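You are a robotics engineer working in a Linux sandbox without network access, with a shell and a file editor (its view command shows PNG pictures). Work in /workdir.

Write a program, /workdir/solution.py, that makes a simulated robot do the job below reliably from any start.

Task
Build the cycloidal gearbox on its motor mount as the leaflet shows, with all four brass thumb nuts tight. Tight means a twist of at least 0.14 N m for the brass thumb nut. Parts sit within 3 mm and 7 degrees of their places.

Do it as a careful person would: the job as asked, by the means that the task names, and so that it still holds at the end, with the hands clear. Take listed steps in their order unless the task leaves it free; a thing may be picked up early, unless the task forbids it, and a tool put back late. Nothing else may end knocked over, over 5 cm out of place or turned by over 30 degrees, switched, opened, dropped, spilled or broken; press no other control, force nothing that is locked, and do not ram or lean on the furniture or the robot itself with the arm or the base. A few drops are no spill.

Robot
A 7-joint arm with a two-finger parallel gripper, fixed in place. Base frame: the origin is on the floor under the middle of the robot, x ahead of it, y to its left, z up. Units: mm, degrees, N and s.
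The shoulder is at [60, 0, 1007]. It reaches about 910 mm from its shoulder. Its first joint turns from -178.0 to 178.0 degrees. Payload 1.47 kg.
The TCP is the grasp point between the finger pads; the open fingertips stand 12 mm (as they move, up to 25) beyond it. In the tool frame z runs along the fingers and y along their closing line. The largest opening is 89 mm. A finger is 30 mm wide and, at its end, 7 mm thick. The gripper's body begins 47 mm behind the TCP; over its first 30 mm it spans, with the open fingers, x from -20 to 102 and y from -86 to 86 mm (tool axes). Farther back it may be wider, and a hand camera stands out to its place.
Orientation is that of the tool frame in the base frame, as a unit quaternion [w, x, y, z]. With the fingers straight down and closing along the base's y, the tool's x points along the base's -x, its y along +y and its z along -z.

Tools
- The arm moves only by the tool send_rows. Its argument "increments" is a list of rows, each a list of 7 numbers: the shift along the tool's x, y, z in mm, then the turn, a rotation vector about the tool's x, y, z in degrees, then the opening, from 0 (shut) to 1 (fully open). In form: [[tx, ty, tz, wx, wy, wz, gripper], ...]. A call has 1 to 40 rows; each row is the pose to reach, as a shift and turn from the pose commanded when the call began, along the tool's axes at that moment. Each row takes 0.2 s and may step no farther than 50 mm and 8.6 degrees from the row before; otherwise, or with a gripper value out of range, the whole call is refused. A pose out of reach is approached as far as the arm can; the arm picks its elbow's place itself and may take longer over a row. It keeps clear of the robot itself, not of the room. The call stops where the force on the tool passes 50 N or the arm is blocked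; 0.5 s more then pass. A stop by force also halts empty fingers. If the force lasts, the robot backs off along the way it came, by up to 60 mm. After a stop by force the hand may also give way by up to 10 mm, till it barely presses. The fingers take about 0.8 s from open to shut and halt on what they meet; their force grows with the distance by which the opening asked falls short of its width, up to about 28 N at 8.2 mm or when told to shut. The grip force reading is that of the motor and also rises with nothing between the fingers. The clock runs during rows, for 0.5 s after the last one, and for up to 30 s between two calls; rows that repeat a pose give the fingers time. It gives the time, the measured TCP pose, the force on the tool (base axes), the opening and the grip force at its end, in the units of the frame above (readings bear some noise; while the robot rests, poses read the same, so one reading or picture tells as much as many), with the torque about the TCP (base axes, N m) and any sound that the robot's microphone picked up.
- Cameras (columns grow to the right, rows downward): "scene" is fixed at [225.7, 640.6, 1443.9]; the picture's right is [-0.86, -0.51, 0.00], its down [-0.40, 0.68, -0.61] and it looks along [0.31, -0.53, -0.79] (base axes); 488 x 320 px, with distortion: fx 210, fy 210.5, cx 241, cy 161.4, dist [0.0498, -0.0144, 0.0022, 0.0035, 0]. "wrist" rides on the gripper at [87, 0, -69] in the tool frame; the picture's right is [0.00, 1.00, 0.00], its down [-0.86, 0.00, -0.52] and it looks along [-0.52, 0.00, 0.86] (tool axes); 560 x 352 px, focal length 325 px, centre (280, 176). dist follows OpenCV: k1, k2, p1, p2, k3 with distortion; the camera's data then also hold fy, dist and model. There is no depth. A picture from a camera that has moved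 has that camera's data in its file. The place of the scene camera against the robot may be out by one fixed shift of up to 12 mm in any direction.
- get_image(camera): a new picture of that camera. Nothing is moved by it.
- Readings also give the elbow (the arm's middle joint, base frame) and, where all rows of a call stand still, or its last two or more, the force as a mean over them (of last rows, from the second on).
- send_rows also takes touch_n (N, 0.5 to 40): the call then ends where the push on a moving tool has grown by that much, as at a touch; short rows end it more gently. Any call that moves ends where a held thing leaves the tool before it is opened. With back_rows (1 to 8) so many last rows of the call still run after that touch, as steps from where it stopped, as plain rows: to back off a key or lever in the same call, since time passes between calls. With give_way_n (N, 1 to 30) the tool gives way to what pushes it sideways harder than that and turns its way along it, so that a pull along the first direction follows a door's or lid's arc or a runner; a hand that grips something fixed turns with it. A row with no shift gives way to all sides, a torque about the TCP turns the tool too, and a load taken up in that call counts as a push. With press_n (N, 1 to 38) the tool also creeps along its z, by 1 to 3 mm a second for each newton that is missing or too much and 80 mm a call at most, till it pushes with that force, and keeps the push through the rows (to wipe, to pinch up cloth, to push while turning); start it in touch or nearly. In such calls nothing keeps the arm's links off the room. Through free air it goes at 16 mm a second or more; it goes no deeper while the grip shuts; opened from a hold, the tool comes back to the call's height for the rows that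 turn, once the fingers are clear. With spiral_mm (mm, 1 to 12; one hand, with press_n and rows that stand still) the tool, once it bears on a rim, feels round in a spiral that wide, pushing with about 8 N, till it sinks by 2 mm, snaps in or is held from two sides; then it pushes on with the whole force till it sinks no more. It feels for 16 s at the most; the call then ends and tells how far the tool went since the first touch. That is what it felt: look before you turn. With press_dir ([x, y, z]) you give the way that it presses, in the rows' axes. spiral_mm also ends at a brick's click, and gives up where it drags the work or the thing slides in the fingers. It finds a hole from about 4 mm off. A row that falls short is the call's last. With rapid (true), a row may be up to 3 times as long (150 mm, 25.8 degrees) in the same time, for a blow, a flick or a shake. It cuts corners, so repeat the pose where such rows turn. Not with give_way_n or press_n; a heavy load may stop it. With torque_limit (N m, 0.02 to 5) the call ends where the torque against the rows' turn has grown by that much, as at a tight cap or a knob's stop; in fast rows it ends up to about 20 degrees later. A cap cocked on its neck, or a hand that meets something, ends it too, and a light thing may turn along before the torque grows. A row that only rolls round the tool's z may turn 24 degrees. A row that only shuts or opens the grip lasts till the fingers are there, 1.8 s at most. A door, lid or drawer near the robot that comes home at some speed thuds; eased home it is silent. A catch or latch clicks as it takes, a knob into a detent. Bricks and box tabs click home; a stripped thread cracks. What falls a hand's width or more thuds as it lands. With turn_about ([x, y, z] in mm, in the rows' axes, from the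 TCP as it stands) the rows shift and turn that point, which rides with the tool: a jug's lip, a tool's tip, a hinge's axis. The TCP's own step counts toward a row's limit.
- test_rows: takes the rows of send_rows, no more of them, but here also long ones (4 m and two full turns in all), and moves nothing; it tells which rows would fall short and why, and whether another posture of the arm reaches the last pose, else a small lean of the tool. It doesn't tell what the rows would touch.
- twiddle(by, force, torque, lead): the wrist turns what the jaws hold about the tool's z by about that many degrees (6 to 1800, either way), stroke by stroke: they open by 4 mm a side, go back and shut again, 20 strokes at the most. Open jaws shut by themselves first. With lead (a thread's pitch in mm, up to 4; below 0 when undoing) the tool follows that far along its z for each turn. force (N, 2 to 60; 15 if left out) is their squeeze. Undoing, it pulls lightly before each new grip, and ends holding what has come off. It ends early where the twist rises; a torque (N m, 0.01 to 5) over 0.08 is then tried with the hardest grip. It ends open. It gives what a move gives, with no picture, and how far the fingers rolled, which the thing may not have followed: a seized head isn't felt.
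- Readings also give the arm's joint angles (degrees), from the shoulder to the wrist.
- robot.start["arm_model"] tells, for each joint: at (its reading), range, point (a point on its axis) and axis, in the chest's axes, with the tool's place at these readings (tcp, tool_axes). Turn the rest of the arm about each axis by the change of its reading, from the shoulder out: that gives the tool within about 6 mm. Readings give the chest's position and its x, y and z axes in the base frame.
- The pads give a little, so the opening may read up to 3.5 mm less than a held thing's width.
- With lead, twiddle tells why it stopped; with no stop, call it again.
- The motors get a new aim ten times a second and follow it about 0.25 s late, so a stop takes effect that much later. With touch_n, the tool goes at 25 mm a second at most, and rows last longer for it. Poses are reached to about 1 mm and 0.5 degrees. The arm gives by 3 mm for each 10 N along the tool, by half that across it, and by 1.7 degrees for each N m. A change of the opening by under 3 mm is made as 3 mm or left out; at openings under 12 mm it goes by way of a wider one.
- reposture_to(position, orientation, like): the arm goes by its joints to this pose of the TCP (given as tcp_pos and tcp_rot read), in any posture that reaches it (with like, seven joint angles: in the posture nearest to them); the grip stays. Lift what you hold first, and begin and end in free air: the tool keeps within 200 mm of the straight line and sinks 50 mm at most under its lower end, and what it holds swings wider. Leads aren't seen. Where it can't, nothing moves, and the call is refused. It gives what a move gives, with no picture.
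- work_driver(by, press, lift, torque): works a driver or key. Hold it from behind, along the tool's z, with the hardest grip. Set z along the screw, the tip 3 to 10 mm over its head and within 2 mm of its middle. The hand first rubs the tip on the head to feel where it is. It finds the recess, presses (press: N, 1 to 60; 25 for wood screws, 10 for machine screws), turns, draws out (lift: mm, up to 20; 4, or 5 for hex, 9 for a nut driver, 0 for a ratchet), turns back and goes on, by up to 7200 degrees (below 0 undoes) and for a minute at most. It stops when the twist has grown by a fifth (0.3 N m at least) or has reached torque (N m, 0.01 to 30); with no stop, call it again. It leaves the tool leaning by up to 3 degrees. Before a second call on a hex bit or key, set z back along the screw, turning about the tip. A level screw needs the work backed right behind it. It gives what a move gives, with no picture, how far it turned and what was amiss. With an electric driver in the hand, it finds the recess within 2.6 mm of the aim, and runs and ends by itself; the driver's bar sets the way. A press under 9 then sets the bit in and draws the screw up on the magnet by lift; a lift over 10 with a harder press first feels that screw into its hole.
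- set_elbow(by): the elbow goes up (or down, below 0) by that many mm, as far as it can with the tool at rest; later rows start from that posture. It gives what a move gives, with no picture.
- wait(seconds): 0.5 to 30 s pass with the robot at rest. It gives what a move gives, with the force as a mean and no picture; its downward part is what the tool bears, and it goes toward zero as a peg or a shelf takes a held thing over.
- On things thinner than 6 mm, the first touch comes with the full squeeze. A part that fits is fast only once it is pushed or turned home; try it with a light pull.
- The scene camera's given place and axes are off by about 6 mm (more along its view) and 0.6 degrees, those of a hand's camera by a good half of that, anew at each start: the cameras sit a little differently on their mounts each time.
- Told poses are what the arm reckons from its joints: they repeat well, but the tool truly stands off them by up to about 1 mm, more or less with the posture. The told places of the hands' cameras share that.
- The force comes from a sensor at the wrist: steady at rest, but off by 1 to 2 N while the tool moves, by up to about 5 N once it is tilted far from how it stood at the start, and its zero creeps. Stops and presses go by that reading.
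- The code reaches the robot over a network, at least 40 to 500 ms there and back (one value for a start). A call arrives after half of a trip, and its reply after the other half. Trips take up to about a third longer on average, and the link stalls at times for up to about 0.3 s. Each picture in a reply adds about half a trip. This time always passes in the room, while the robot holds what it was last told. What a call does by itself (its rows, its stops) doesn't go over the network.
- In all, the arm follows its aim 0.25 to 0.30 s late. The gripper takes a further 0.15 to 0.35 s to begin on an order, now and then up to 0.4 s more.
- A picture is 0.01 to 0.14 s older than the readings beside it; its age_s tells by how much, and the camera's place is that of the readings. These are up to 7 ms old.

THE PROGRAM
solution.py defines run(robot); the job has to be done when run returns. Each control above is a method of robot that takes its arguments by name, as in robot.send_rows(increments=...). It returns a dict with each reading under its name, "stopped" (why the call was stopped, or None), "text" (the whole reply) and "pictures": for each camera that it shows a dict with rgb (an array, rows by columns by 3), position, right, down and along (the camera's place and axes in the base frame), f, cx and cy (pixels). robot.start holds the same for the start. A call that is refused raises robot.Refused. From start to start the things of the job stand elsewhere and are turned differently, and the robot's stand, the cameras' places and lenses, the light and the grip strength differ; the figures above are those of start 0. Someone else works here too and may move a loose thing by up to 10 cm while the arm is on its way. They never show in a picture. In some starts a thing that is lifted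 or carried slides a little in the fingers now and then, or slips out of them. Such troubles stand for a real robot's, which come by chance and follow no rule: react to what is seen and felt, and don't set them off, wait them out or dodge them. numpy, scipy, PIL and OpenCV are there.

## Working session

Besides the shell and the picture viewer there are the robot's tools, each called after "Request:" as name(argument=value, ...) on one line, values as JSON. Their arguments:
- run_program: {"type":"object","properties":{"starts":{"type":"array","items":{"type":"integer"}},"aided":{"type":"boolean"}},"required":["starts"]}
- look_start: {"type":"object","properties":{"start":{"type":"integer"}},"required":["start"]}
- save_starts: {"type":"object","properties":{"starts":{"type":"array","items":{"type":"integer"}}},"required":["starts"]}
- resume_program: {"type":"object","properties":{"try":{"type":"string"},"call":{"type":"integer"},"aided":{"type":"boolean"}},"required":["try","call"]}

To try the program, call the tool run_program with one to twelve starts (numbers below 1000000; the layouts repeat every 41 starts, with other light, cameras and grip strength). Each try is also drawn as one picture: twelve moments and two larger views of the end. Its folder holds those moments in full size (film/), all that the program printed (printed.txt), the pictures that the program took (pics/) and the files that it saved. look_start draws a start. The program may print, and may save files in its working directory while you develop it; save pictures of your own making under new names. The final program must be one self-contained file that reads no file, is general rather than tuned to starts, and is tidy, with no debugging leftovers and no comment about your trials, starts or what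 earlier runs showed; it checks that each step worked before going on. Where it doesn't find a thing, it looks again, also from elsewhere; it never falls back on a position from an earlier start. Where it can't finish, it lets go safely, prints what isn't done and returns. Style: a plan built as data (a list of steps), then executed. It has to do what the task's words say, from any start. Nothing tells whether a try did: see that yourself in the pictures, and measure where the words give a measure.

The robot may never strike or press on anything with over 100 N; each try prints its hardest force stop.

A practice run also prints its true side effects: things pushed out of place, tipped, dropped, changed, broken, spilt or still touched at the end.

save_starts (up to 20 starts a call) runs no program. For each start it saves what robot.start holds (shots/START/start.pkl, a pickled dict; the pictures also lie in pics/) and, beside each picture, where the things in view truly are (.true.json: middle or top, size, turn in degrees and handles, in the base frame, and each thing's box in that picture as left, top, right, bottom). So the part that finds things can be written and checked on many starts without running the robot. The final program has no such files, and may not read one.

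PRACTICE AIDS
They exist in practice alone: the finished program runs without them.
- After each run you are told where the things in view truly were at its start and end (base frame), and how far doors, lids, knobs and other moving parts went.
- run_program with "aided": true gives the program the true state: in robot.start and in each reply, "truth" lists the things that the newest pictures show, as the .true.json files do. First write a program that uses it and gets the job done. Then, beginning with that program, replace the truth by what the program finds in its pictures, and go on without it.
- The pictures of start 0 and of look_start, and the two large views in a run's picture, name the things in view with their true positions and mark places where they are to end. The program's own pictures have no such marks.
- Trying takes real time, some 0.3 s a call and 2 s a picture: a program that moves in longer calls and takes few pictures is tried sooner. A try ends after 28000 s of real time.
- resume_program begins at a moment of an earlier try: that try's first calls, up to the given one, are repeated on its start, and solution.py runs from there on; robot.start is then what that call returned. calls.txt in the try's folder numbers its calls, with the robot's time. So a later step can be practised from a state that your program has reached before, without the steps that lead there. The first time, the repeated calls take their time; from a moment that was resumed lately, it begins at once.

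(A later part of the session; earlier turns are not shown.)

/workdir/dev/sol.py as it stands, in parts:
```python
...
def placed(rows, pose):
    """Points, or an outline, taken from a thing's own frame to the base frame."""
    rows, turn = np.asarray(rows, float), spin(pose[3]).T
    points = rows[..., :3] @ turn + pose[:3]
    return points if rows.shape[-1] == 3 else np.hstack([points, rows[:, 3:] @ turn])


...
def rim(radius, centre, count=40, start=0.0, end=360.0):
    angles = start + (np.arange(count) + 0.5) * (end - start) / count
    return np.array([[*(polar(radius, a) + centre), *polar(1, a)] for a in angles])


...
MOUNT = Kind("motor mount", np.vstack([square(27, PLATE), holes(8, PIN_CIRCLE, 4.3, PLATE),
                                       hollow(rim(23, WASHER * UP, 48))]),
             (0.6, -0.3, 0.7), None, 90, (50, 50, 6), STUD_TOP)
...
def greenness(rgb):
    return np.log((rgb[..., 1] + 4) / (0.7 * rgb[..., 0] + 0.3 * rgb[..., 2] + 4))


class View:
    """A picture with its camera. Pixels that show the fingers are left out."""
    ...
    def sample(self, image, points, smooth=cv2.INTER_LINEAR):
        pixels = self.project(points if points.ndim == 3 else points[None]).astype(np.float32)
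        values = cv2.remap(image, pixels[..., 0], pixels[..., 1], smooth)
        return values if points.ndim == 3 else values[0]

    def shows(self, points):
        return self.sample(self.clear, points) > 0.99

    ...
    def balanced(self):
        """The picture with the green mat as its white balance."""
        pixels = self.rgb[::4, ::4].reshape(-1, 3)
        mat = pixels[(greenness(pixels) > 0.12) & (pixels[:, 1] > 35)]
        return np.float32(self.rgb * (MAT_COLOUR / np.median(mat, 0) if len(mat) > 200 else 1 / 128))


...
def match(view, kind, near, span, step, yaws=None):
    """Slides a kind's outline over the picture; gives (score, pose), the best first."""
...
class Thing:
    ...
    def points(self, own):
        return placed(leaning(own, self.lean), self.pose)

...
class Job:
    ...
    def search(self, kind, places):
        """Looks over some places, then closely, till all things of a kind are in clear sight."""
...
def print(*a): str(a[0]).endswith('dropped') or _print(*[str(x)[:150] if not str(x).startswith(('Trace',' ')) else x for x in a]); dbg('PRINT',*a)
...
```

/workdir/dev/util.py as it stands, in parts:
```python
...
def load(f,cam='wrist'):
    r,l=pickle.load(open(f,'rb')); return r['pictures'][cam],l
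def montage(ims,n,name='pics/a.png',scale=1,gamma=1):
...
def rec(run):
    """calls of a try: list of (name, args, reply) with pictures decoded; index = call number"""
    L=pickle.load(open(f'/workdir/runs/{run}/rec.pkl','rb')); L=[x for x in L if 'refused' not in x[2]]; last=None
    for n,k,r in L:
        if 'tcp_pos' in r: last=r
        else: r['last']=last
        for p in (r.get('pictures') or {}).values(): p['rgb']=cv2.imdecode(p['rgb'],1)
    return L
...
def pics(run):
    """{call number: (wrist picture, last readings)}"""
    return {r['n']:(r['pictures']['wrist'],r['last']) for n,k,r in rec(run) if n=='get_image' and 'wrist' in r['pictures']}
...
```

Request:
run_program(starts=[36,37,38,41,42,43,44,45,46,47,48,49])

```text
start 36: the program ran to its end; ended at 1708 s after 555 calls; force stops 0; side effects: none; picture: runs/033_start36/film.png
truly, at the start (base frame, mm): red cam middle [709.0, 54.0, 744.0], turned -140.0 degrees; bronze bush middle [607.0, 151.0, 744.0], turned -25.0 degrees; orange lobed disc middle [420.0, 243.0, 744.0], turned 80.0 degrees; blue cam middle [535.0, 147.0, 744.0], turned 137.0 degrees; bronze bush middle [560.0, 105.0, 744.0], turned -33.0 degrees; teal lobed disc middle [606.0, 14.0, 744.0], turned 21.0 degrees; steel ring pin middle [435.0, 516.0, 768.0], turned -56.0 degrees; steel ring pin middle [452.0, 491.0, 768.0], turned -56.0 degrees; steel ring pin middle [469.0, 466.0, 768.0], turned -56.0 degrees; steel ring pin middle [486.0, 441.0, 768.0], turned -56.0 degrees; steel ring pin middle [462.0, 534.0, 768.0], turned -56.0 degrees; steel ring pin middle [479.0, 509.0, 768.0], turned -56.0 degrees; steel ring pin middle [495.0, 484.0, 768.0], turned -56.0 degrees; steel ring pin middle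 [512.0, 459.0, 768.0], turned -56.0 degrees; dark output flange middle [659.0, 304.0, 766.0], turned 172.0 degrees; square gearbox cover middle [371.0, 390.0, 752.0], turned 53.0 degrees
truly, at the end (base frame, mm): steel ring pin middle [521.0, 277.0, 813.0], turned -111.0 degrees; steel ring pin middle [498.0, 286.0, 813.0], turned -94.0 degrees; steel ring pin middle [489.0, 309.0, 813.0], turned -87.0 degrees; steel ring pin middle [498.0, 332.0, 813.0], turned -126.0 degrees; steel ring pin middle [553.0, 309.0, 813.0], turned -80.0 degrees; steel ring pin middle [544.0, 286.0, 813.0], turned -127.0 degrees; dark output flange middle [521.0, 309.0, 830.0], turned 163.0 degrees; square gearbox cover middle [521.0, 308.0, 840.0], turned 45.0 degrees; brass thumb nut middle [578.0, 309.0, 845.0], turned 126.0 degrees; brass thumb nut middle [521.0, 366.0, 845.0], turned -15.0 degrees; brass thumb nut middle [465.0, 309.0, 845.0], turned 24.0 degrees; brass thumb nut middle [521.0, 252.0, 845.0], turned -145.0 degrees; wooden pin block middle [474.0, 488.0, 750.0], turned -56.0 degrees; gearbox leaflet middle [791.0, 462.0, 873.0], turned -34.0 degrees; black relay middle [870.0, 28.0, 757.0], turned 47.0 degrees
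fit blue cam: the fingers hold nothing
fit blue cam: the fingers hold nothing
The gearbox is built and its four thumb nuts are tight.
real s 2329 cpu 50

start 37: the program ran to its end; ended at 204 s after 112 calls; force stops 0; side effects: none; picture: runs/033_start37/film.png
truly, at the start (base frame, mm): red cam middle [330.0, 290.0, 744.0], turned -164.0 degrees; bronze bush middle [267.0, 310.0, 744.0], turned -109.0 degrees; orange lobed disc middle [392.0, 180.0, 744.0], turned 117.0 degrees; bronze bush middle [606.0, 146.0, 744.0], turned -149.0 degrees; teal lobed disc middle [479.0, 431.0, 744.0], turned -22.0 degrees; steel ring pin middle [325.0, 507.0, 768.0], turned -41.0 degrees; steel ring pin middle [347.0, 488.0, 768.0], turned -41.0 degrees; steel ring pin middle [370.0, 468.0, 768.0], turned -41.0 degrees; steel ring pin middle [393.0, 448.0, 768.0], turned -41.0 degrees; steel ring pin middle [346.0, 531.0, 768.0], turned -41.0 degrees; steel ring pin middle [368.0, 512.0, 768.0], turned -41.0 degrees; steel ring pin middle [391.0, 492.0, 768.0], turned -41.0 degrees; steel ring pin middle [414.0, 472.0, 768.0], turned -41.0 degrees; dark output flange middle [513.0, 185.0, 766.0], turned -103.0 degrees; square gearbox cover middle [237.0, 442.0, 752.0], turned 129.0 degrees; brass thumb nut middle [284.0, 661.0, 747.0], turned 68.0 degrees
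truly, at the end (base frame, mm): bronze bush middle [267.0, 310.0, 744.0], turned -109.0 degrees; orange lobed disc middle [392.0, 180.0, 744.0], turned 117.0 degrees; bronze bush middle [606.0, 146.0, 744.0], turned -149.0 degrees; teal lobed disc middle [479.0, 431.0, 744.0], turned -22.0 degrees; dark output flange middle [513.0, 185.0, 766.0], turned -103.0 degrees; square gearbox cover middle [237.0, 442.0, 752.0], turned 129.0 degrees; brass thumb nut middle [284.0, 661.0, 747.0], turned 68.0 degrees; brass thumb nut middle [425.0, 536.0, 747.0], turned 166.0 degrees; brass thumb nut middle [266.0, 561.0, 747.0], turned -80.0 degrees; brass thumb nut middle [368.0, 254.0, 747.0], turned -152.0 degrees
find the motor mount: the motor mount is not seen
find the motor mount: the motor mount is not seen
find the motor mount: the motor mount is not seen
find the motor mount: the motor mount is not seen
find the motor mount: the motor mount is not seen
find the motor mount: the motor mount is not seen
find the motor mount: the motor mount is not seen
Not done: find the motor mount; find the parts; fit red cam; fit bronze bush 1; fit orange disc; fit blue cam; fit bronze bush 2; fit teal disc; fit ring pin 1;
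real s 235 cpu 15

start 38: the program ran to its end; ended at 1895 s after 498 calls; force stops 0; side effects: none; picture: runs/033_start38/film.png
truly, at the start (base frame, mm): orange lobed disc middle [638.0, 262.0, 744.0], turned 135.0 degrees; blue cam middle [642.0, 366.0, 744.0], turned -137.0 degrees; bronze bush middle [438.0, 204.0, 744.0], turned 7.0 degrees; teal lobed disc middle [526.0, 285.0, 744.0], turned -175.0 degrees; dark output flange middle [455.0, 499.0, 766.0], turned -17.0 degrees; square gearbox cover middle [171.0, 514.0, 752.0], turned 135.0 degrees; brass thumb nut middle [197.0, 323.0, 747.0], turned 49.0 degrees; brass thumb nut middle [191.0, 383.0, 747.0], turned -122.0 degrees; brass thumb nut middle [199.0, 631.0, 747.0], turned 31.0 degrees; brass thumb nut middle [548.0, 413.0, 747.0], turned -132.0 degrees; blue processor module middle [741.0, 55.0, 749.0], turned 43.0 degrees
truly, at the end (base frame, mm): steel ring pin middle [415.0, 383.0, 813.0], turned -98.0 degrees; steel ring pin middle [392.0, 392.0, 813.0], turned -80.0 degrees; steel ring pin middle [383.0, 415.0, 813.0], turned -80.0 degrees; steel ring pin middle [392.0, 438.0, 813.0], turned -127.0 degrees; steel ring pin middle [415.0, 447.0, 813.0], turned -100.0 degrees; steel ring pin middle [438.0, 438.0, 813.0], turned -86.0 degrees; steel ring pin middle [447.0, 415.0, 813.0], turned -80.0 degrees; steel ring pin middle [438.0, 392.0, 813.0], turned -125.0 degrees; dark output flange middle [415.0, 415.0, 830.0], turned -44.0 degrees; square gearbox cover middle [415.0, 415.0, 840.0], turned 135.0 degrees; brass thumb nut middle [415.0, 358.0, 845.0], turned -1.0 degrees; brass thumb nut middle [415.0, 472.0, 845.0], turned -173.0 degrees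; brass thumb nut middle [359.0, 415.0, 845.0], turned -164.0 degrees; brass thumb nut middle [472.0, 415.0, 845.0], turned -155.0 degrees; wooden pin block middle [333.0, 595.0, 750.0], turned -32.0 degrees; gearbox leaflet middle [568.0, 671.0, 873.0], turned -30.0 degrees
The gearbox is built and its four thumb nuts are tight.
real s 2460 cpu 46

start 41: the program ran to its end; ended at 1636 s after 516 calls; force stops 0; side effects: none; picture: runs/033_start41/film.png
truly, at the start (base frame, mm): red cam middle [458.0, 152.0, 744.0], turned -142.0 degrees; bronze bush middle [783.0, 298.0, 744.0], turned 36.0 degrees; orange lobed disc middle [367.0, 331.0, 744.0], turned 175.0 degrees; blue cam middle [509.0, 276.0, 744.0], turned 24.0 degrees; bronze bush middle [590.0, 286.0, 744.0], turned 125.0 degrees; teal lobed disc middle [655.0, 340.0, 744.0], turned 115.0 degrees; dark output flange middle [450.0, 238.0, 766.0], turned -44.0 degrees; square gearbox cover middle [341.0, 488.0, 752.0], turned -34.0 degrees; brass thumb nut middle [478.0, 677.0, 747.0], turned -33.0 degrees; brass thumb nut middle [295.0, 577.0, 747.0], turned 29.0 degrees; brass thumb nut middle [497.0, 493.0, 747.0], turned -179.0 degrees; brass thumb nut middle [200.0, 455.0, 747.0], turned 47.0 degrees
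truly, at the end (base frame, mm): steel ring pin middle [521.0, 348.0, 813.0], turned -110.0 degrees; steel ring pin middle [499.0, 357.0, 813.0], turned -80.0 degrees; steel ring pin middle [489.0, 380.0, 813.0], turned -81.0 degrees; steel ring pin middle [521.0, 412.0, 813.0], turned -90.0 degrees; steel ring pin middle [544.0, 402.0, 813.0], turned -81.0 degrees; steel ring pin middle [553.0, 380.0, 813.0], turned -80.0 degrees; steel ring pin middle [544.0, 357.0, 813.0], turned -125.0 degrees; dark output flange middle [521.0, 380.0, 830.0], turned -44.0 degrees; square gearbox cover middle [522.0, 380.0, 840.0], turned -45.0 degrees; brass thumb nut middle [521.0, 436.0, 845.0], turned -75.0 degrees; brass thumb nut middle [465.0, 380.0, 845.0], turned -17.0 degrees; brass thumb nut middle [578.0, 380.0, 845.0], turned 92.0 degrees; brass thumb nut middle [521.0, 323.0, 845.0], turned -3.0 degrees; gearbox leaflet middle [784.0, 513.0, 873.0], turned -48.0 degrees; wooden pin block middle [406.0, 587.0, 750.0], turned -47.0 degrees; black relay middle [870.0, 99.0, 757.0], turned 47.0 degrees
The gearbox is built and its four thumb nuts are tight.
real s 2116 cpu 47

start 42: the program ran to its end; ended at 1642 s after 534 calls; force stops 0; side effects: none; picture: runs/033_start42/film.png
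truly, at the start (base frame, mm): red cam middle [578.0, 241.0, 744.0], turned 102.0 degrees; bronze bush middle [234.0, 384.0, 744.0], turned -142.0 degrees; orange lobed disc middle [447.0, 98.0, 744.0], turned -130.0 degrees; blue cam middle [509.0, 454.0, 744.0], turned -85.0 degrees; bronze bush middle [534.0, 319.0, 744.0], turned -17.0 degrees; teal lobed disc middle [441.0, 247.0, 744.0], turned 65.0 degrees; steel ring pin middle [236.0, 600.0, 768.0], turned -49.0 degrees; steel ring pin middle [256.0, 578.0, 768.0], turned -49.0 degrees; steel ring pin middle [276.0, 555.0, 768.0], turned -49.0 degrees; steel ring pin middle [296.0, 533.0, 768.0], turned -49.0 degrees; steel ring pin middle [260.0, 622.0, 768.0], turned -49.0 degrees; steel ring pin middle [280.0, 599.0, 768.0], turned -49.0 degrees; steel ring pin middle [300.0, 577.0, 768.0], turned -49.0 degrees; steel ring pin middle [320.0, 554.0, 768.0], turned -49.0 degrees; dark output flange middle [328.0, 308.0, 766.0], turned 37.0 degrees; square gearbox cover middle [160.0, 466.0, 752.0], turned -150.0 degrees
truly, at the end (base frame, mm): steel ring pin middle [415.0, 383.0, 813.0], turned -114.0 degrees; steel ring pin middle [392.0, 392.0, 813.0], turned -81.0 degrees; steel ring pin middle [383.0, 415.0, 813.0], turned -81.0 degrees; steel ring pin middle [392.0, 438.0, 813.0], turned -126.0 degrees; steel ring pin middle [447.0, 415.0, 813.0], turned -84.0 degrees; steel ring pin middle [438.0, 392.0, 813.0], turned -127.0 degrees; dark output flange middle [415.0, 415.0, 830.0], turned 112.0 degrees; square gearbox cover middle [415.0, 414.0, 840.0], turned -135.0 degrees; brass thumb nut middle [472.0, 415.0, 845.0], turned -107.0 degrees; brass thumb nut middle [359.0, 415.0, 845.0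], turned -142.0 degrees; brass thumb nut middle [415.0, 358.0, 845.0], turned 173.0 degrees; brass thumb nut middle [415.0, 472.0, 845.0], turned -35.0 degrees; wooden pin block middle [278.0, 577.0, 750.0], turned -48.0 degrees; gearbox leaflet middle [675.0, 526.0, 873.0], turned -36.0 degrees
The gearbox is built and its four thumb nuts are tight.
real s 2240 cpu 46

start 43: the program ran to its end; ended at 2314 s after 738 calls; force stops 0; side effects: none; picture: runs/033_start43/film.png
truly, at the start (base frame, mm): red cam middle [559.0, -426.0, 744.0], turned -95.0 degrees; bronze bush middle [720.0, -157.0, 744.0], turned 71.0 degrees; orange lobed disc middle [713.0, -339.0, 744.0], turned 167.0 degrees; blue cam middle [479.0, -277.0, 744.0], turned -172.0 degrees; bronze bush middle [540.0, -167.0, 744.0], turned 44.0 degrees; teal lobed disc middle [582.0, -295.0, 744.0], turned 59.0 degrees; steel ring pin middle [737.0, -74.0, 768.0], turned -102.0 degrees; dark output flange middle [726.0, -226.0, 766.0], turned 100.0 degrees; square gearbox cover middle [516.0, 150.0, 752.0], turned 112.0 degrees; brass thumb nut middle [543.0, -102.0, 747.0], turned 155.0 degrees; brass thumb nut middle [482.0, -40.0, 747.0], turned 103.0 degrees; brass thumb nut middle [484.0, -127.0, 747.0], turned 135.0 degrees; brass thumb nut middle [529.0, -12.0, 747.0], turned -104.0 degrees
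truly, at the end (base frame, mm): steel ring pin middle [614.0, -122.0, 813.0], turned -138.0 degrees; steel ring pin middle [605.0, -100.0, 813.0], turned -125.0 degrees; steel ring pin middle [614.0, -77.0, 813.0], turned -115.0 degrees; steel ring pin middle [637.0, -68.0, 813.0], turned -100.0 degrees; steel ring pin middle [660.0, -77.0, 813.0], turned -143.0 degrees; steel ring pin middle [669.0, -100.0, 813.0], turned -128.0 degrees; steel ring pin middle [660.0, -122.0, 813.0], turned -131.0 degrees; steel ring pin middle [637.0, -132.0, 813.0], turned -175.0 degrees; dark output flange middle [637.0, -100.0, 830.0], turned 115.0 degrees; square gearbox cover middle [637.0, -99.0, 840.0], turned 90.0 degrees; brass thumb nut middle [677.0, -60.0, 845.0], turned -64.0 degrees; brass thumb nut middle [677.0, -140.0, 845.0], turned 64.0 degrees; brass thumb nut middle [597.0, -140.0, 845.0], turned 39.0 degrees; brass thumb nut middle [597.0, -60.0, 845.0], turned -133.0 degrees; wooden pin block middle [731.0, -27.0, 750.0], turned -101.0 degrees; gearbox leaflet middle [940.0, -37.0, 873.0], turned -80.0 degrees
fit bronze bush 1: the fingers hold nothing
screw on thumb nut 4: the fingers hold nothing
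The gearbox is built and its four thumb nuts are tight.
real s 2680 cpu 82

start 44: the program ran to its end; ended at 1646 s after 529 calls; force stops 0; side effects: none; picture: runs/033_start44/film.png
truly, at the start (base frame, mm): red cam middle [393.0, -199.0, 744.0], turned 91.0 degrees; orange lobed disc middle [379.0, -411.0, 744.0], turned -34.0 degrees; blue cam middle [516.0, -290.0, 744.0], turned 111.0 degrees; bronze bush middle [632.0, -226.0, 744.0], turned 168.0 degrees; teal lobed disc middle [529.0, -439.0, 744.0], turned -43.0 degrees; steel ring pin middle [571.0, 138.0, 768.0], turned -75.0 degrees; steel ring pin middle [579.0, 109.0, 768.0], turned -75.0 degrees; steel ring pin middle [587.0, 80.0, 768.0], turned -75.0 degrees; steel ring pin middle [594.0, 51.0, 768.0], turned -75.0 degrees; steel ring pin middle [602.0, 146.0, 768.0], turned -75.0 degrees; steel ring pin middle [610.0, 117.0, 768.0], turned -75.0 degrees; steel ring pin middle [618.0, 88.0, 768.0], turned -75.0 degrees; steel ring pin middle [625.0, 59.0, 768.0], turned -75.0 degrees; dark output flange middle [679.0, -162.0, 766.0], turned 149.0 degrees; square gearbox cover middle [447.0, 69.0, 752.0], turned -88.0 degrees; brass thumb nut middle [444.0, -70.0, 747.0], turned -3.0 degrees
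truly, at the end (base frame, mm): steel ring pin middle [514.0, -172.0, 813.0], turned -135.0 degrees; steel ring pin middle [505.0, -150.0, 813.0], turned 36.0 degrees; steel ring pin middle [514.0, -127.0, 813.0], turned 46.0 degrees; steel ring pin middle [537.0, -118.0, 813.0], turned -9.0 degrees; steel ring pin middle [560.0, -127.0, 813.0], turned -135.0 degrees; steel ring pin middle [569.0, -150.0, 813.0], turned 47.0 degrees; steel ring pin middle [560.0, -172.0, 813.0], turned 45.0 degrees; steel ring pin middle [537.0, -182.0, 813.0], turned -9.0 degrees; dark output flange middle [537.0, -150.0, 830.0], turned 170.0 degrees; square gearbox cover middle [537.0, -150.0, 840.0], turned -90.0 degrees; brass thumb nut middle [497.0, -190.0, 845.0], turned 176.0 degrees; brass thumb nut middle [497.0, -110.0, 845.0], turned -112.0 degrees; brass thumb nut middle [577.0, -190.0, 845.0], turned 116.0 degrees; brass thumb nut middle [577.0, -110.0, 845.0], turned 164.0 degrees; gearbox leaflet middle [840.0, -218.0, 873.0], turned -93.0 degrees; wooden pin block middle [598.0, 98.0, 750.0], turned -75.0 degrees
The gearbox is built and its four thumb nuts are tight.
real s 2116 cpu 47

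start 45: the program ran to its end; ended at 1685 s after 526 calls; force stops 0; side effects: none; picture: runs/033_start45/film.png
truly, at the start (base frame, mm): red cam middle [633.0, 228.0, 744.0], turned -29.0 degrees; bronze bush middle [622.0, 286.0, 744.0], turned -111.0 degrees; orange lobed disc middle [768.0, 283.0, 744.0], turned -144.0 degrees; blue cam middle [477.0, 62.0, 744.0], turned -65.0 degrees; bronze bush middle [567.0, 339.0, 744.0], turned 66.0 degrees; teal lobed disc middle [596.0, 420.0, 744.0], turned 77.0 degrees; dark output flange middle [601.0, 133.0, 766.0], turned 9.0 degrees; square gearbox cover middle [203.0, 466.0, 752.0], turned -61.0 degrees; brass thumb nut middle [448.0, 509.0, 747.0], turned -105.0 degrees; brass thumb nut middle [354.0, 343.0, 747.0], turned -171.0 degrees; brass thumb nut middle [338.0, 262.0, 747.0], turned 64.0 degrees; brass thumb nut middle [527.0, 529.0, 747.0], turned 150.0 degrees
truly, at the end (base frame, mm): steel ring pin middle [450.0, 348.0, 813.0], turned -131.0 degrees; steel ring pin middle [428.0, 357.0, 813.0], turned -83.0 degrees; steel ring pin middle [418.0, 380.0, 813.0], turned -80.0 degrees; steel ring pin middle [428.0, 402.0, 813.0], turned -129.0 degrees; steel ring pin middle [450.0, 412.0, 813.0], turned -99.0 degrees; steel ring pin middle [473.0, 402.0, 813.0], turned -85.0 degrees; steel ring pin middle [483.0, 380.0, 813.0], turned -82.0 degrees; steel ring pin middle [473.0, 357.0, 813.0], turned -126.0 degrees; dark output flange middle [451.0, 379.0, 830.0], turned 59.0 degrees; square gearbox cover middle [451.0, 380.0, 840.0], turned -45.0 degrees; brass thumb nut middle [507.0, 380.0, 845.0], turned -136.0 degrees; brass thumb nut middle [450.0, 436.0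, 845.0], turned 9.0 degrees; brass thumb nut middle [450.0, 323.0, 845.0], turned 86.0 degrees; brass thumb nut middle [394.0, 380.0, 845.0], turned 83.0 degrees; wooden pin block middle [325.0, 550.0, 750.0], turned -57.0 degrees; gearbox leaflet middle [666.0, 619.0, 873.0], turned -47.0 degrees
The gearbox is built and its four thumb nuts are tight.
real s 2179 cpu 46

start 46: the program ran to its end; ended at 2083 s after 750 calls; force stops 0; side effects: none; picture: runs/033_start46/film.png
truly, at the start (base frame, mm): red cam middle [579.0, 436.0, 744.0], turned -163.0 degrees; bronze bush middle [696.0, 311.0, 744.0], turned -67.0 degrees; orange lobed disc middle [569.0, 331.0, 744.0], turned -112.0 degrees; bronze bush middle [715.0, 494.0, 744.0], turned -6.0 degrees; teal lobed disc middle [776.0, 335.0, 744.0], turned 62.0 degrees; dark output flange middle [522.0, 608.0, 766.0], turned -73.0 degrees; square gearbox cover middle [328.0, 428.0, 752.0], turned -74.0 degrees; brass thumb nut middle [467.0, 335.0, 747.0], turned -24.0 degrees; brass thumb nut middle [206.0, 581.0, 747.0], turned 35.0 degrees; brass thumb nut middle [207.0, 515.0, 747.0], turned -81.0 degrees; brass thumb nut middle [615.0, 392.0, 747.0], turned -160.0 degrees
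truly, at the end (base frame, mm): teal lobed disc middle [485.0, 486.0, 815.0], turned 83.0 degrees; steel ring pin middle [486.0, 454.0, 813.0], turned -110.0 degrees; steel ring pin middle [463.0, 463.0, 813.0], turned -80.0 degrees; steel ring pin middle [454.0, 486.0, 813.0], turned -80.0 degrees; steel ring pin middle [463.0, 508.0, 813.0], turned -125.0 degrees; steel ring pin middle [486.0, 518.0, 813.0], turned -98.0 degrees; steel ring pin middle [518.0, 486.0, 813.0], turned -80.0 degrees; steel ring pin middle [508.0, 463.0, 813.0], turned -136.0 degrees; dark output flange middle [486.0, 486.0, 830.0], turned -97.0 degrees; square gearbox cover middle [485.0, 486.0, 840.0], turned -135.0 degrees; brass thumb nut middle [429.0, 486.0, 845.0], turned -40.0 degrees; brass thumb nut middle [486.0, 542.0, 845.0], turned -25.0 degrees; brass thumb nut middle [486.0, 429.0, 845.0], turned -130.0 degrees; brass thumb nut middle [542.0, 486.0, 845.0], turned -178.0 degrees; wooden pin block middle [297.0, 619.0, 750.0], turned -35.0 degrees; gearbox leaflet middle [630.0, 769.0, 873.0], turned -42.0 degrees
fit output flange: the fingers hold nothing
fit output flange: the fingers hold nothing
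fit output flange: the fingers hold nothing
The gearbox is built and its four thumb nuts are tight.
real s 2392 cpu 90

start 47: the program ran to its end; ended at 1610 s after 499 calls; force stops 0; side effects: none; picture: runs/033_start47/film.png
truly, at the start (base frame, mm): red cam middle [671.0, 339.0, 744.0], turned 127.0 degrees; bronze bush middle [562.0, 68.0, 744.0], turned -25.0 degrees; orange lobed disc middle [654.0, 182.0, 744.0], turned 154.0 degrees; blue cam middle [673.0, 58.0, 744.0], turned -37.0 degrees; bronze bush middle [767.0, 121.0, 744.0], turned 128.0 degrees; teal lobed disc middle [459.0, 151.0, 744.0], turned 99.0 degrees; steel ring pin middle [427.0, 519.0, 768.0], turned -73.0 degrees; steel ring pin middle [458.0, 528.0, 768.0], turned -73.0 degrees; steel ring pin middle [467.0, 499.0, 768.0], turned -73.0 degrees; dark output flange middle [703.0, 264.0, 766.0], turned -37.0 degrees; square gearbox cover middle [325.0, 329.0, 752.0], turned 171.0 degrees; brass thumb nut middle [428.0, 259.0, 747.0], turned 56.0 degrees; brass thumb nut middle [539.0, 169.0, 747.0], turned -104.0 degrees; brass thumb nut middle [199.0, 409.0, 747.0], turned -145.0 degrees; brass thumb nut middle [629.0, 357.0, 747.0], turned 98.0 degrees
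truly, at the end (base frame, mm): steel ring pin middle [521.0, 277.0, 813.0], turned -130.0 degrees; steel ring pin middle [498.0, 287.0, 813.0], turned -80.0 degrees; steel ring pin middle [489.0, 309.0, 813.0], turned -81.0 degrees; steel ring pin middle [553.0, 309.0, 813.0], turned -80.0 degrees; steel ring pin middle [544.0, 286.0, 813.0], turned -125.0 degrees; dark output flange middle [521.0, 309.0, 830.0], turned -44.0 degrees; square gearbox cover middle [521.0, 309.0, 840.0], turned 135.0 degrees; brass thumb nut middle [521.0, 366.0, 845.0], turned -164.0 degrees; brass thumb nut middle [465.0, 309.0, 845.0], turned -96.0 degrees; brass thumb nut middle [521.0, 252.0, 845.0], turned 168.0 degrees; brass thumb nut middle [578.0, 309.0, 845.0], turned 128.0 degrees; wooden pin block middle [455.0, 480.0, 750.0], turned -73.0 degrees; gearbox leaflet middle [719.0, 494.0, 873.0], turned -45.0 degrees
The gearbox is built and its four thumb nuts are tight.
real s 2077 cpu 46

start 48: the program ran to its end; ended at 1681 s after 575 calls; force stops 0; side effects: none; picture: runs/033_start48/film.png
truly, at the start (base frame, mm): red cam middle [819.0, 162.0, 744.0], turned -68.0 degrees; bronze bush middle [764.0, 322.0, 744.0], turned -34.0 degrees; orange lobed disc middle [684.0, 297.0, 744.0], turned 122.0 degrees; blue cam middle [851.0, 284.0, 744.0], turned 1.0 degrees; bronze bush middle [590.0, 202.0, 744.0], turned 91.0 degrees; teal lobed disc middle [626.0, 128.0, 744.0], turned 18.0 degrees; steel ring pin middle [446.0, 528.0, 768.0], turned -60.0 degrees; steel ring pin middle [461.0, 502.0, 768.0], turned -60.0 degrees; steel ring pin middle [476.0, 476.0, 768.0], turned -60.0 degrees; steel ring pin middle [491.0, 450.0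, 768.0], turned -60.0 degrees; steel ring pin middle [474.0, 544.0, 768.0], turned -60.0 degrees; steel ring pin middle [489.0, 518.0, 768.0], turned -60.0 degrees; steel ring pin middle [504.0, 492.0, 768.0], turned -60.0 degrees; steel ring pin middle [519.0, 466.0, 768.0], turned -60.0 degrees; dark output flange middle [682.0, 510.0, 766.0], turned -128.0 degrees; square gearbox cover middle [460.0, 319.0, 752.0], turned 102.0 degrees
truly, at the end (base frame, mm): steel ring pin middle [592.0, 348.0, 813.0], turned -111.0 degrees; steel ring pin middle [569.0, 357.0, 813.0], turned -80.0 degrees; steel ring pin middle [560.0, 380.0, 813.0], turned -80.0 degrees; steel ring pin middle [569.0, 402.0, 813.0], turned -126.0 degrees; steel ring pin middle [592.0, 412.0, 813.0], turned -98.0 degrees; steel ring pin middle [615.0, 402.0, 813.0], turned -80.0 degrees; steel ring pin middle [624.0, 380.0, 813.0], turned -80.0 degrees; steel ring pin middle [614.0, 357.0, 813.0], turned -127.0 degrees; dark output flange middle [592.0, 380.0, 830.0], turned -148.0 degrees; square gearbox cover middle [591.0, 379.0, 840.0], turned 45.0 degrees; brass thumb nut middle [592.0, 436.0, 845.0], turned -151.0 degrees; brass thumb nut middle [535.0, 380.0, 845.0], turned 160.0 degrees; brass thumb nut middle [592.0, 323.0, 845.0], turned 158.0 degrees; brass thumb nut middle [648.0, 380.0, 845.0], turned 61.0 degrees; wooden pin block middle [482.0, 497.0, 750.0], turned -60.0 degrees; gearbox leaflet middle [753.0, 646.0, 873.0], turned -46.0 degrees
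fit red cam: the fingers hold nothing
The gearbox is built and its four thumb nuts are tight.
real s 2155 cpu 50

start 49: the program ran to its end; ended at 1911 s after 532 calls; force stops 0; side effects: none; picture: runs/033_start49/film.png
truly, at the start (base frame, mm): red cam middle [252.0, 347.0, 744.0], turned -65.0 degrees; bronze bush middle [284.0, 284.0, 744.0], turned 146.0 degrees; orange lobed disc middle [475.0, 434.0, 744.0], turned 59.0 degrees; blue cam middle [475.0, 47.0, 744.0], turned -103.0 degrees; bronze bush middle [442.0, 278.0, 744.0], turned 145.0 degrees; teal lobed disc middle [566.0, 115.0, 744.0], turned 171.0 degrees; steel ring pin middle [278.0, 604.0, 768.0], turned -75.0 degrees; steel ring pin middle [286.0, 576.0, 768.0], turned -75.0 degrees; steel ring pin middle [293.0, 547.0, 768.0], turned -75.0 degrees; steel ring pin middle [301.0, 518.0, 768.0], turned -75.0 degrees; steel ring pin middle [309.0, 613.0, 768.0], turned -75.0 degrees; steel ring pin middle [317.0, 584.0, 768.0], turned -75.0 degrees; steel ring pin middle [324.0, 555.0, 768.0], turned -75.0 degrees; steel ring pin middle [332.0, 526.0, 768.0], turned -75.0 degrees; dark output flange middle [516.0, 219.0, 766.0], turned -157.0 degrees; square gearbox cover middle [171.0, 411.0, 752.0], turned 49.0 degrees
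truly, at the end (base frame, mm): steel ring pin middle [380.0, 348.0, 813.0], turned -150.0 degrees; steel ring pin middle [357.0, 357.0, 813.0], turned -80.0 degrees; steel ring pin middle [348.0, 380.0, 813.0], turned -81.0 degrees; steel ring pin middle [357.0, 402.0, 813.0], turned -125.0 degrees; steel ring pin middle [402.0, 402.0, 813.0], turned -90.0 degrees; steel ring pin middle [412.0, 380.0, 813.0], turned -90.0 degrees; steel ring pin middle [402.0, 357.0, 813.0], turned -135.0 degrees; dark output flange middle [380.0, 380.0, 830.0], turned -146.0 degrees; square gearbox cover middle [380.0, 380.0, 840.0], turned 45.0 degrees; brass thumb nut middle [380.0, 323.0, 845.0], turned 102.0 degrees; brass thumb nut middle [436.0, 380.0, 845.0], turned 56.0 degrees; brass thumb nut middle [380.0, 436.0, 845.0], turned 36.0 degrees; brass thumb nut middle [323.0, 380.0, 845.0], turned -133.0 degrees; wooden pin block middle [305.0, 565.0, 750.0], turned -75.0 degrees; gearbox leaflet middle [569.0, 604.0, 873.0], turned -55.0 degrees
fit orange disc: the fingers hold nothing
The gearbox is built and its four thumb nuts are tight.
real s 2367 cpu 50
```

```bash
cd /workdir && cat dev/util.py dev/show.py | head -70; head -12 runs/033_start37/log.txt | cut -c1-150; ls runs/033_start37/pics | head
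```

```text
import pickle, numpy as np, cv2, json, glob
from scipy.spatial.transform import Rotation as Rot
np.set_printoptions(suppress=True,precision=3,linewidth=180)
def ray(p,u,v):
    K=np.array([[p['f'],0,p['cx']],[0,p.get('fy',p['f']),p['cy']],[0,0,1]])
    x,y=cv2.undistortPoints(np.array([[[u,v]]],float),K,np.array(p.get('dist',np.zeros(5)))).ravel()
    return p['right']*x+p['down']*y+p['along']
def onz(p,u,v,z):
    r=ray(p,u,v); return p['position']+r*(z-p['position'][2])/r[2]
def load(f,cam='wrist'):
    r,l=pickle.load(open(f,'rb')); return r['pictures'][cam],l
def montage(ims,n,name='pics/a.png',scale=1,gamma=1):
    ims=[np.dstack([i]*3) if i.ndim==2 else i for i in ims]
    ims=[cv2.resize(i,None,fx=scale,fy=scale,interpolation=cv2.INTER_CUBIC if scale>1 else cv2.INTER_AREA) for i in ims]
    h=max(i.shape[0] for i in ims); w=max(i.shape[1] for i in ims)
    ims=[np.pad(i,((0,h-i.shape[0]),(0,w-i.shape[1]),(0,0))) for i in ims]
    while len(ims)%n: ims.append(ims[0]*0)
    m=np.vstack([np.hstack(ims[i:i+n]) for i in range(0,len(ims),n)])
    m=(255*(np.clip(m,0,255)/255.)**gamma).astype(np.uint8)
    cv2.imwrite('/workdir/'+name,m[:,:,::-1])
def rec(run):
    """calls of a try: list of (name, args, reply) with pictures decoded; index = call number"""
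    L=pickle.load(open(f'/workdir/runs/{run}/rec.pkl','rb')); L=[x for x in L if 'refused' not in x[2]]; last=None
    for n,k,r in L:
        if 'tcp_pos' in r: last=r
        else: r['last']=last
        for p in (r.get('pictures') or {}).values(): p['rgb']=cv2.imdecode(p['rgb'],1)
    return L
def truth(L):
    th={}
    for n,k,r in L:
        for x in r.get('truth') or []: th[(x['name'],*x['centre'])]=x
    return list(th.values())

def pics(run):
    """{call number: (wrist picture, last readings)}"""
    return {r['n']:(r['pictures']['wrist'],r['last']) for n,k,r in rec(run) if n=='get_image' and 'wrist' in r['pictures']}
def overlay(view,rows_list,centre,half=40,scale=8,gamma=0.7):
    """zoomed crop round a 3D point with outlines drawn"""
    c=np.round(view.project(np.asarray(centre,float)[None])[0]).astype(int)
    im=np.pad(view.rgb,((200,200),(200,200),(0,0)))[c[1]+200-half:c[1]+200+half,c[0]+200-half:c[0]+200+half]
    im=np.clip(cv2.resize(im,None,fx=scale,fy=scale,interpolation=cv2.INTER_CUBIC),0,255)
    im=np.ascontiguousarray((255*(im/max(im.max(),1))**gamma).astype(np.uint8))
    for rows,col in zip(rows_list,[(255,255,0),(0,255,255),(255,0,255)]):
        for p in (view.project(rows[:,:3])-c+half+0.5)*scale-0.5: cv2.circle(im,(int(round(p[0])),int(round(p[1]))),1,col,-1)
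    return im
def state(run,n): return pickle.load(open(f'/workdir/runs/{run}/state_{n}.pkl','rb'))
import sys; sys.path.insert(0,'/workdir/dev')
from util import *
run=sys.argv[1]; P=pics(run); ns=[int(x) for x in sys.argv[2].split(',')]
crop=[int(x) for x in sys.argv[3].split(',')] if len(sys.argv)>3 else [0,0,560,352]
sc=float(sys.argv[4]) if len(sys.argv)>4 else 1
ns=[min(P,key=lambda k:abs(k-n)) for n in ns]; print(ns)
montage([P[n][0]['rgb'][crop[1]:crop[3],crop[0]:crop[2]] for n in ns],int(sys.argv[5]) if len(sys.argv)>5 else 2,scale=sc,gamma=0.8)
@0 --- step 0 find the motor mount
   #1 send t1.1 [49.8, 390.8, 1100.0] F[-0.1, 0.0, -0.4] Mz0.0 w88.8 j3=0.4 j7=-88.7  
   #2 repo t3.7 [452.2, 384.9, 1098.1] F[-0.2, 0.0, -0.4] Mz-0.03 w88.8 j3=-6.1 j7=0.6  
   #3 send t5.4 [450.6, 384.0, 1088.0] F[-0.2, 0.0, -0.3] Mz-0.01 w88.8 j3=-6.2 j7=0.2  
   #5 repo t7.7 [592.0, 137.0, 1098.1] F[-0.3, 0.6, -0.3] Mz-0.04 w88.8 j3=-1.2 j7=-0.2  
   #6 send t9.4 [590.4, 137.6, 1088.6] F[-0.2, 0.3, -0.2] Mz-0.03 w88.8 j3=-1.3 j7=-0.1  
   #8 repo t13.0 [207.3, 528.7, 1097.9] F[0.0, 0.0, -0.4] Mz-0.01 w88.8 j3=0.2 j7=0.1  
   #9 send t15.5 [206.3, 528.9, 1088.4] F[-0.1, -0.1, -0.2] Mz0.0 w88.8 j3=0.4 j7=0.2  
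   #11 repo t19.0 [589.2, -147.0, 1098.5] F[-0.2, 0.5, -0.3] Mz-0.05 w88.8 j3=-5.7 j7=0.6  
   #12 send t20.8 [588.4, -146.6, 1087.6] F[-0.1, 0.4, -0.2] Mz-0.04 w88.8 j3=-5.8 j7=0.2  
   #14 repo t25.4 [-76.3, 531.9, 1098.4] F[0.1, -0.2, -0.3] Mz0.01 w88.8 j3=5.5 j7=-0.9  
   #15 send t27.9 [-78.5, 530.5, 1088.0] F[0.2, -0.2, -0.3] Mz0.01 w88.8 j3=5.9 j7=-0.1  
000_scene.json
000_scene.png
000_wrist.json
000_wrist.png
005_wrist.json
005_wrist.png
008_wrist.json
008_wrist.png
012_wrist.json
012_wrist.png
```

```bash
cd /workdir && cat > /tmp/a.py <<'EOF'
import sys; sys.path.insert(0,'/workdir/dev')
from util import *
import sol as S
def col(view,kind,pose):
    rows=S.placed(kind.face,pose); points=rows[:,:3]-(1.2 if kind.half[0]<15 else 2.0)*rows[:,3:]; points=points[view.shows(points)]
    rgb=np.median(view.sample(view.balanced(),points),0); return cv2.cvtColor(rgb[None,None],cv2.COLOR_RGB2HSV)[0,0], np.median(view.sample(view.rgb,points),0)
P=pics('033_start37')
for n in (4,7,10):
    v=S.View(P[n][0],width=88.8)
    px=v.rgb[::4,::4].reshape(-1,3); g=S.greenness(px); m=px[(g>0.12)&(px[:,1]>35)]
    print(n,len(m),np.median(m,0),np.percentile(g,[5,25,50,75,95]))
    for s,p in S.match(v,S.MOUNT,np.array([450,380,740.]),330,2.0)[:2]: print(s,p,col(v,S.MOUNT,p))
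montage([P[n][0]['rgb'] for n in (4,7)],2)
EOF
python3 /tmp/a.py
```

```text
4 85 [ 91. 123. 101.] [-0.238 -0.16   0.015  0.041  0.067]
0.8577282428741455 [414.    342.    740.     45.755] (array([18.225,  0.316,  1.244], dtype=float32), array([159.291, 124.264, 108.982], dtype=float32))
0.23239290714263916 [446.    380.    740.     56.314] (array([50.819,  0.31 ,  0.73 ], dtype=float32), array([93.447, 89.008, 64.44 ], dtype=float32))
7 165 [52. 64. 39.] [-0.223 -0.156 -0.128  0.026  0.058]
0.36747628450393677 [414.    346.    740.     42.235] (array([18.562,  0.311,  1.401], dtype=float32), array([179.318, 140.781, 123.519], dtype=float32))
0.229234516620636 [470.   370.   740.     3.52] (array([47.085,  0.32 ,  0.786], dtype=float32), array([100.569,  93.633,  68.344], dtype=float32))
10 85 [ 68. 128. 104.] [-0.217 -0.186 -0.159  0.033  0.063]
0.3574281930923462 [418.    340.    740.     45.755] (array([18.425,  0.321,  1.261], dtype=float32), array([161.461, 125.5  , 109.562], dtype=float32))
0.2676214575767517 [474.    576.    740.     42.235] (array([22.95 ,  0.408,  1.552], dtype=float32), array([198.707, 148.617, 117.59 ], dtype=float32))
```

View /workdir/pics/a.png

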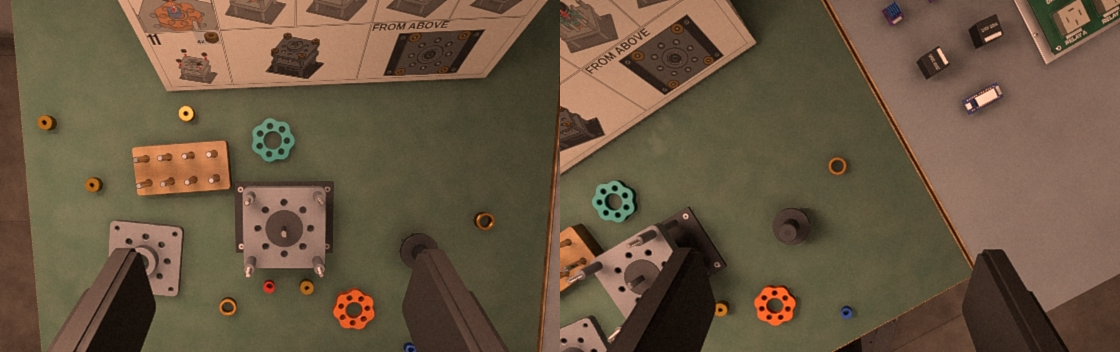

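```bash
cd /workdir && ls shots | wc -l && cat > /tmp/a.py <<'EOF'
import sys,re,os; sys.path.insert(0,'/workdir/dev')
from util import *
import sol as S
done={}
for f in sorted(glob.glob('/workdir/runs/0[23]*/log.txt'))[::-1]:
    run=f.split('/')[3]; st=int(run.split('start')[1].split('_')[0])
    if st in done: continue
    js=sorted(glob.glob(f'/workdir/runs/{run}/pics/*_wrist.json'))
    if len(js)<3: continue
    m=re.search(r'mount \[([^\]]*)\]',open(f).read()); M=np.array(m[1].split(),float) if m else np.array([414,342,740,45.7])
    L=pickle.load(open(f'/workdir/runs/{run}/rec.pkl','rb')); p=[r for n,k,r in L if n=='get_image'][0]['pictures']['wrist']; p['rgb']=cv2.imdecode(p['rgb'],1)
    p0=cv2.imdecode(L[0][2]['pictures']['wrist']['rgb'],1)
    v=S.View(p,width=88.8)
    rows=S.placed(S.MOUNT.face,M); pts=rows[:,:3]-3*rows[:,3:]
    plate=np.median(v.sample(v.rgb,pts),0)
    ring=np.vstack([S.rim(r,M[:3],60)[:,:3] for r in (90,110,130,150)]); ring=ring[v.shows(ring)]
    mat=np.median(v.sample(v.rgb,ring),0)
    done[st]=(mat,plate,np.median(p0[300:340,70:110].reshape(-1,3),0),run)
pickle.dump(done,open('/tmp/cols.pkl','wb'))
for st,(m,p,f,run) in sorted(done.items(),key=lambda x:x[1][0][0]/x[1][0][1]):
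    print(st,'G',int(m[1]),(m/m[1])[[0,2]].round(2),'grn %.2f'%S.greenness(m),'plate/mat',(p/m/(p[1]/m[1]))[[0,2]].round(2),round(float(p[1]/m[1]),2))
EOF
python3 /tmp/a.py
```

```text
40
27 G 91 [0.75 0.9 ] grn 0.22 plate/mat [1.24 1.21] 1.41
48 G 107 [0.75 0.88] grn 0.23 plate/mat [1.23 1.2 ] 1.36
16 G 91 [0.76 0.85] grn 0.23 plate/mat [1.23 1.22] 1.43
28 G 109 [0.76 0.89] grn 0.21 plate/mat [1.24 1.19] 1.38
29 G 105 [0.77 0.86] grn 0.21 plate/mat [1.23 1.2 ] 1.33
10 G 136 [0.77 0.88] grn 0.21 plate/mat [1.24 1.19] 1.4
26 G 112 [0.78 0.85] grn 0.21 plate/mat [1.23 1.2 ] 1.41
34 G 118 [0.78 0.85] grn 0.21 plate/mat [1.22 1.2 ] 1.37
46 G 134 [0.79 0.86] grn 0.21 plate/mat [1.24 1.19] 1.51
24 G 98 [0.79 0.86] grn 0.20 plate/mat [1.22 1.21] 1.38
19 G 114 [0.8  0.82] grn 0.21 plate/mat [1.22 1.21] 1.32
35 G 86 [0.8  0.87] grn 0.19 plate/mat [1.21 1.21] 1.34
41 G 156 [0.8  0.83] grn 0.21 plate/mat [1.24 1.2 ] 1.37
45 G 102 [0.8  0.82] grn 0.21 plate/mat [1.24 1.21] 1.42
21 G 112 [0.8  0.83] grn 0.20 plate/mat [1.22 1.21] 1.43
17 G 172 [0.8  0.87] grn 0.19 plate/mat [1.22 1.18] 1.43
38 G 99 [0.8  0.81] grn 0.21 plate/mat [1.22 1.2 ] 1.39
6 G 112 [0.81 0.84] grn 0.19 plate/mat [1.21 1.2 ] 1.43
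7 G 120 [0.81 0.8 ] grn 0.21 plate/mat [1.2  1.22] 1.49
3 G 112 [0.81 0.85] grn 0.19 plate/mat [1.21 1.2 ] 1.38
15 G 108 [0.81 0.82] grn 0.20 plate/mat [1.23 1.21] 1.34
22 G 94 [0.81 0.84] grn 0.19 plate/mat [1.22 1.2 ] 1.38
12 G 140 [0.81 0.84] grn 0.20 plate/mat [1.22 1.21] 1.32
5 G 141 [0.81 0.9 ] grn 0.17 plate/mat [1.21 1.16] 1.5
32 G 91 [0.81 0.87] grn 0.18 plate/mat [1.21 1.19] 1.42
9 G 120 [0.81 0.83] grn 0.19 plate/mat [1.22 1.21] 1.38
47 G 115 [0.81 0.82] grn 0.20 plate/mat [1.22 1.2 ] 1.47
44 G 112 [0.81 0.84] grn 0.19 plate/mat [1.22 1.2 ] 1.38
31 G 110 [0.82 0.85] grn 0.18 plate/mat [1.21 1.2 ] 1.32
2 G 137 [0.82 0.85] grn 0.18 plate/mat [1.22 1.2 ] 1.41
13 G 107 [0.82 0.81] grn 0.20 plate/mat [1.22 1.2 ] 1.43
23 G 105 [0.82 0.79] grn 0.20 plate/mat [1.23 1.22] 1.4
43 G 111 [0.82 0.83] grn 0.19 plate/mat [1.22 1.21] 1.43
18 G 120 [0.83 0.83] grn 0.18 plate/mat [1.23 1.2 ] 1.37
20 G 125 [0.83 0.81] grn 0.19 plate/mat [1.22 1.23] 1.35
14 G 112 [0.83 0.84] grn 0.18 plate/mat [1.22 1.21] 1.36
49 G 105 [0.84 0.83] grn 0.18 plate/mat [1.18 1.22] 1.35
4 G 134 [0.84 0.83] grn 0.18 plate/mat [1.23 1.21] 1.4
8 G 101 [0.84 0.87] grn 0.16 plate/mat [1.18 1.22] 1.39
33 G 129 [0.84 0.83] grn 0.17 plate/mat [1.22 1.21] 1.52
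25 G 102 [0.84 0.84] grn 0.16 plate/mat [1.21 1.2 ] 1.44
1 G 106 [0.85 0.84] grn 0.16 plate/mat [1.21 1.2 ] 1.44
42 G 116 [0.85 0.82] grn 0.17 plate/mat [1.21 1.2 ] 1.45
36 G 102 [0.88 0.8 ] grn 0.15 plate/mat [1.2  1.22] 1.45
11 G 117 [0.91 0.8 ] grn 0.12 plate/mat [1.22 1.21] 1.35
37 G 88 [1.07 0.71] grn 0.03 plate/mat [1.2  1.23] 1.41
```

Request:
save_starts(starts=[1025,1026,1027,1028,1029,1030,1031,1032,1033,1034,1035,1036,1037,1038,1039,1040,1041,1042,1043,1044])

```text
shots/1025: start.pkl, pics/000_scene.true.json, pics/000_wrist.true.json
shots/1026: start.pkl, pics/000_scene.true.json, pics/000_wrist.true.json
shots/1027: start.pkl, pics/000_scene.true.json, pics/000_wrist.true.json
shots/1028: start.pkl, pics/000_scene.true.json, pics/000_wrist.true.json
shots/1029: start.pkl, pics/000_scene.true.json, pics/000_wrist.true.json
shots/1030: start.pkl, pics/000_scene.true.json, pics/000_wrist.true.json
shots/1031: start.pkl, pics/000_scene.true.json, pics/000_wrist.true.json
shots/1032: start.pkl, pics/000_scene.true.json, pics/000_wrist.true.json
shots/1033: start.pkl, pics/000_scene.true.json, pics/000_wrist.true.json
shots/1034: start.pkl, pics/000_scene.true.json, pics/000_wrist.true.json
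shots/1035: start.pkl, pics/000_scene.true.json, pics/000_wrist.true.json
shots/1036: start.pkl, pics/000_scene.true.json, pics/000_wrist.true.json
shots/1037: start.pkl, pics/000_scene.true.json, pics/000_wrist.true.json
shots/1038: start.pkl, pics/000_scene.true.json, pics/000_wrist.true.json
shots/1039: start.pkl, pics/000_scene.true.json, pics/000_wrist.true.json
shots/1040: start.pkl, pics/000_scene.true.json, pics/000_wrist.true.json
shots/1041: start.pkl, pics/000_scene.true.json, pics/000_wrist.true.json
shots/1042: start.pkl, pics/000_scene.true.json, pics/000_wrist.true.json
shots/1043: start.pkl, pics/000_scene.true.json, pics/000_wrist.true.json
shots/1044: start.pkl, pics/000_scene.true.json, pics/000_wrist.true.json
```

Request:
save_starts(starts=[1045,1046,1047,1048,1049,1050,1051,1052,1053,1054,1055,1056,1057,1058,1059,1060,1061,1062,1063,1064])

```text
shots/1045: start.pkl, pics/000_scene.true.json, pics/000_wrist.true.json
shots/1046: start.pkl, pics/000_scene.true.json, pics/000_wrist.true.json
shots/1047: start.pkl, pics/000_scene.true.json, pics/000_wrist.true.json
shots/1048: start.pkl, pics/000_scene.true.json, pics/000_wrist.true.json
shots/1049: start.pkl, pics/000_scene.true.json, pics/000_wrist.true.json
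shots/1050: start.pkl, pics/000_scene.true.json, pics/000_wrist.true.json
shots/1051: start.pkl, pics/000_scene.true.json, pics/000_wrist.true.json
shots/1052: start.pkl, pics/000_scene.true.json, pics/000_wrist.true.json
shots/1053: start.pkl, pics/000_scene.true.json, pics/000_wrist.true.json
shots/1054: start.pkl, pics/000_scene.true.json, pics/000_wrist.true.json
shots/1055: start.pkl, pics/000_scene.true.json, pics/000_wrist.true.json
shots/1056: start.pkl, pics/000_scene.true.json, pics/000_wrist.true.json
shots/1057: start.pkl, pics/000_scene.true.json, pics/000_wrist.true.json
shots/1058: start.pkl, pics/000_scene.true.json, pics/000_wrist.true.json
shots/1059: start.pkl, pics/000_scene.true.json, pics/000_wrist.true.json
shots/1060: start.pkl, pics/000_scene.true.json, pics/000_wrist.true.json
shots/1061: start.pkl, pics/000_scene.true.json, pics/000_wrist.true.json
shots/1062: start.pkl, pics/000_scene.true.json, pics/000_wrist.true.json
shots/1063: start.pkl, pics/000_scene.true.json, pics/000_wrist.true.json
shots/1064: start.pkl, pics/000_scene.true.json, pics/000_wrist.true.json
```

Request:
save_starts(starts=[1066,1067,1068,1069,1070,1071,1072,1073,1074,1075,1076,1077,1078,1079,1080,1081,1082,1083,1084,1085])

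```text
shots/1066: start.pkl, pics/000_scene.true.json, pics/000_wrist.true.json
shots/1067: start.pkl, pics/000_scene.true.json, pics/000_wrist.true.json
shots/1068: start.pkl, pics/000_scene.true.json, pics/000_wrist.true.json
shots/1069: start.pkl, pics/000_scene.true.json, pics/000_wrist.true.json
shots/1070: start.pkl, pics/000_scene.true.json, pics/000_wrist.true.json
shots/1071: start.pkl, pics/000_scene.true.json, pics/000_wrist.true.json
shots/1072: start.pkl, pics/000_scene.true.json, pics/000_wrist.true.json
shots/1073: start.pkl, pics/000_scene.true.json, pics/000_wrist.true.json
shots/1074: start.pkl, pics/000_scene.true.json, pics/000_wrist.true.json
shots/1075: start.pkl, pics/000_scene.true.json, pics/000_wrist.true.json
shots/1076: start.pkl, pics/000_scene.true.json, pics/000_wrist.true.json
shots/1077: start.pkl, pics/000_scene.true.json, pics/000_wrist.true.json
shots/1078: start.pkl, pics/000_scene.true.json, pics/000_wrist.true.json
shots/1079: start.pkl, pics/000_scene.true.json, pics/000_wrist.true.json
shots/1080: start.pkl, pics/000_scene.true.json, pics/000_wrist.true.json
shots/1081: start.pkl, pics/000_scene.true.json, pics/000_wrist.true.json
shots/1082: start.pkl, pics/000_scene.true.json, pics/000_wrist.true.json
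shots/1083: start.pkl, pics/000_scene.true.json, pics/000_wrist.true.json
shots/1084: start.pkl, pics/000_scene.true.json, pics/000_wrist.true.json
shots/1085: start.pkl, pics/000_scene.true.json, pics/000_wrist.true.json
```

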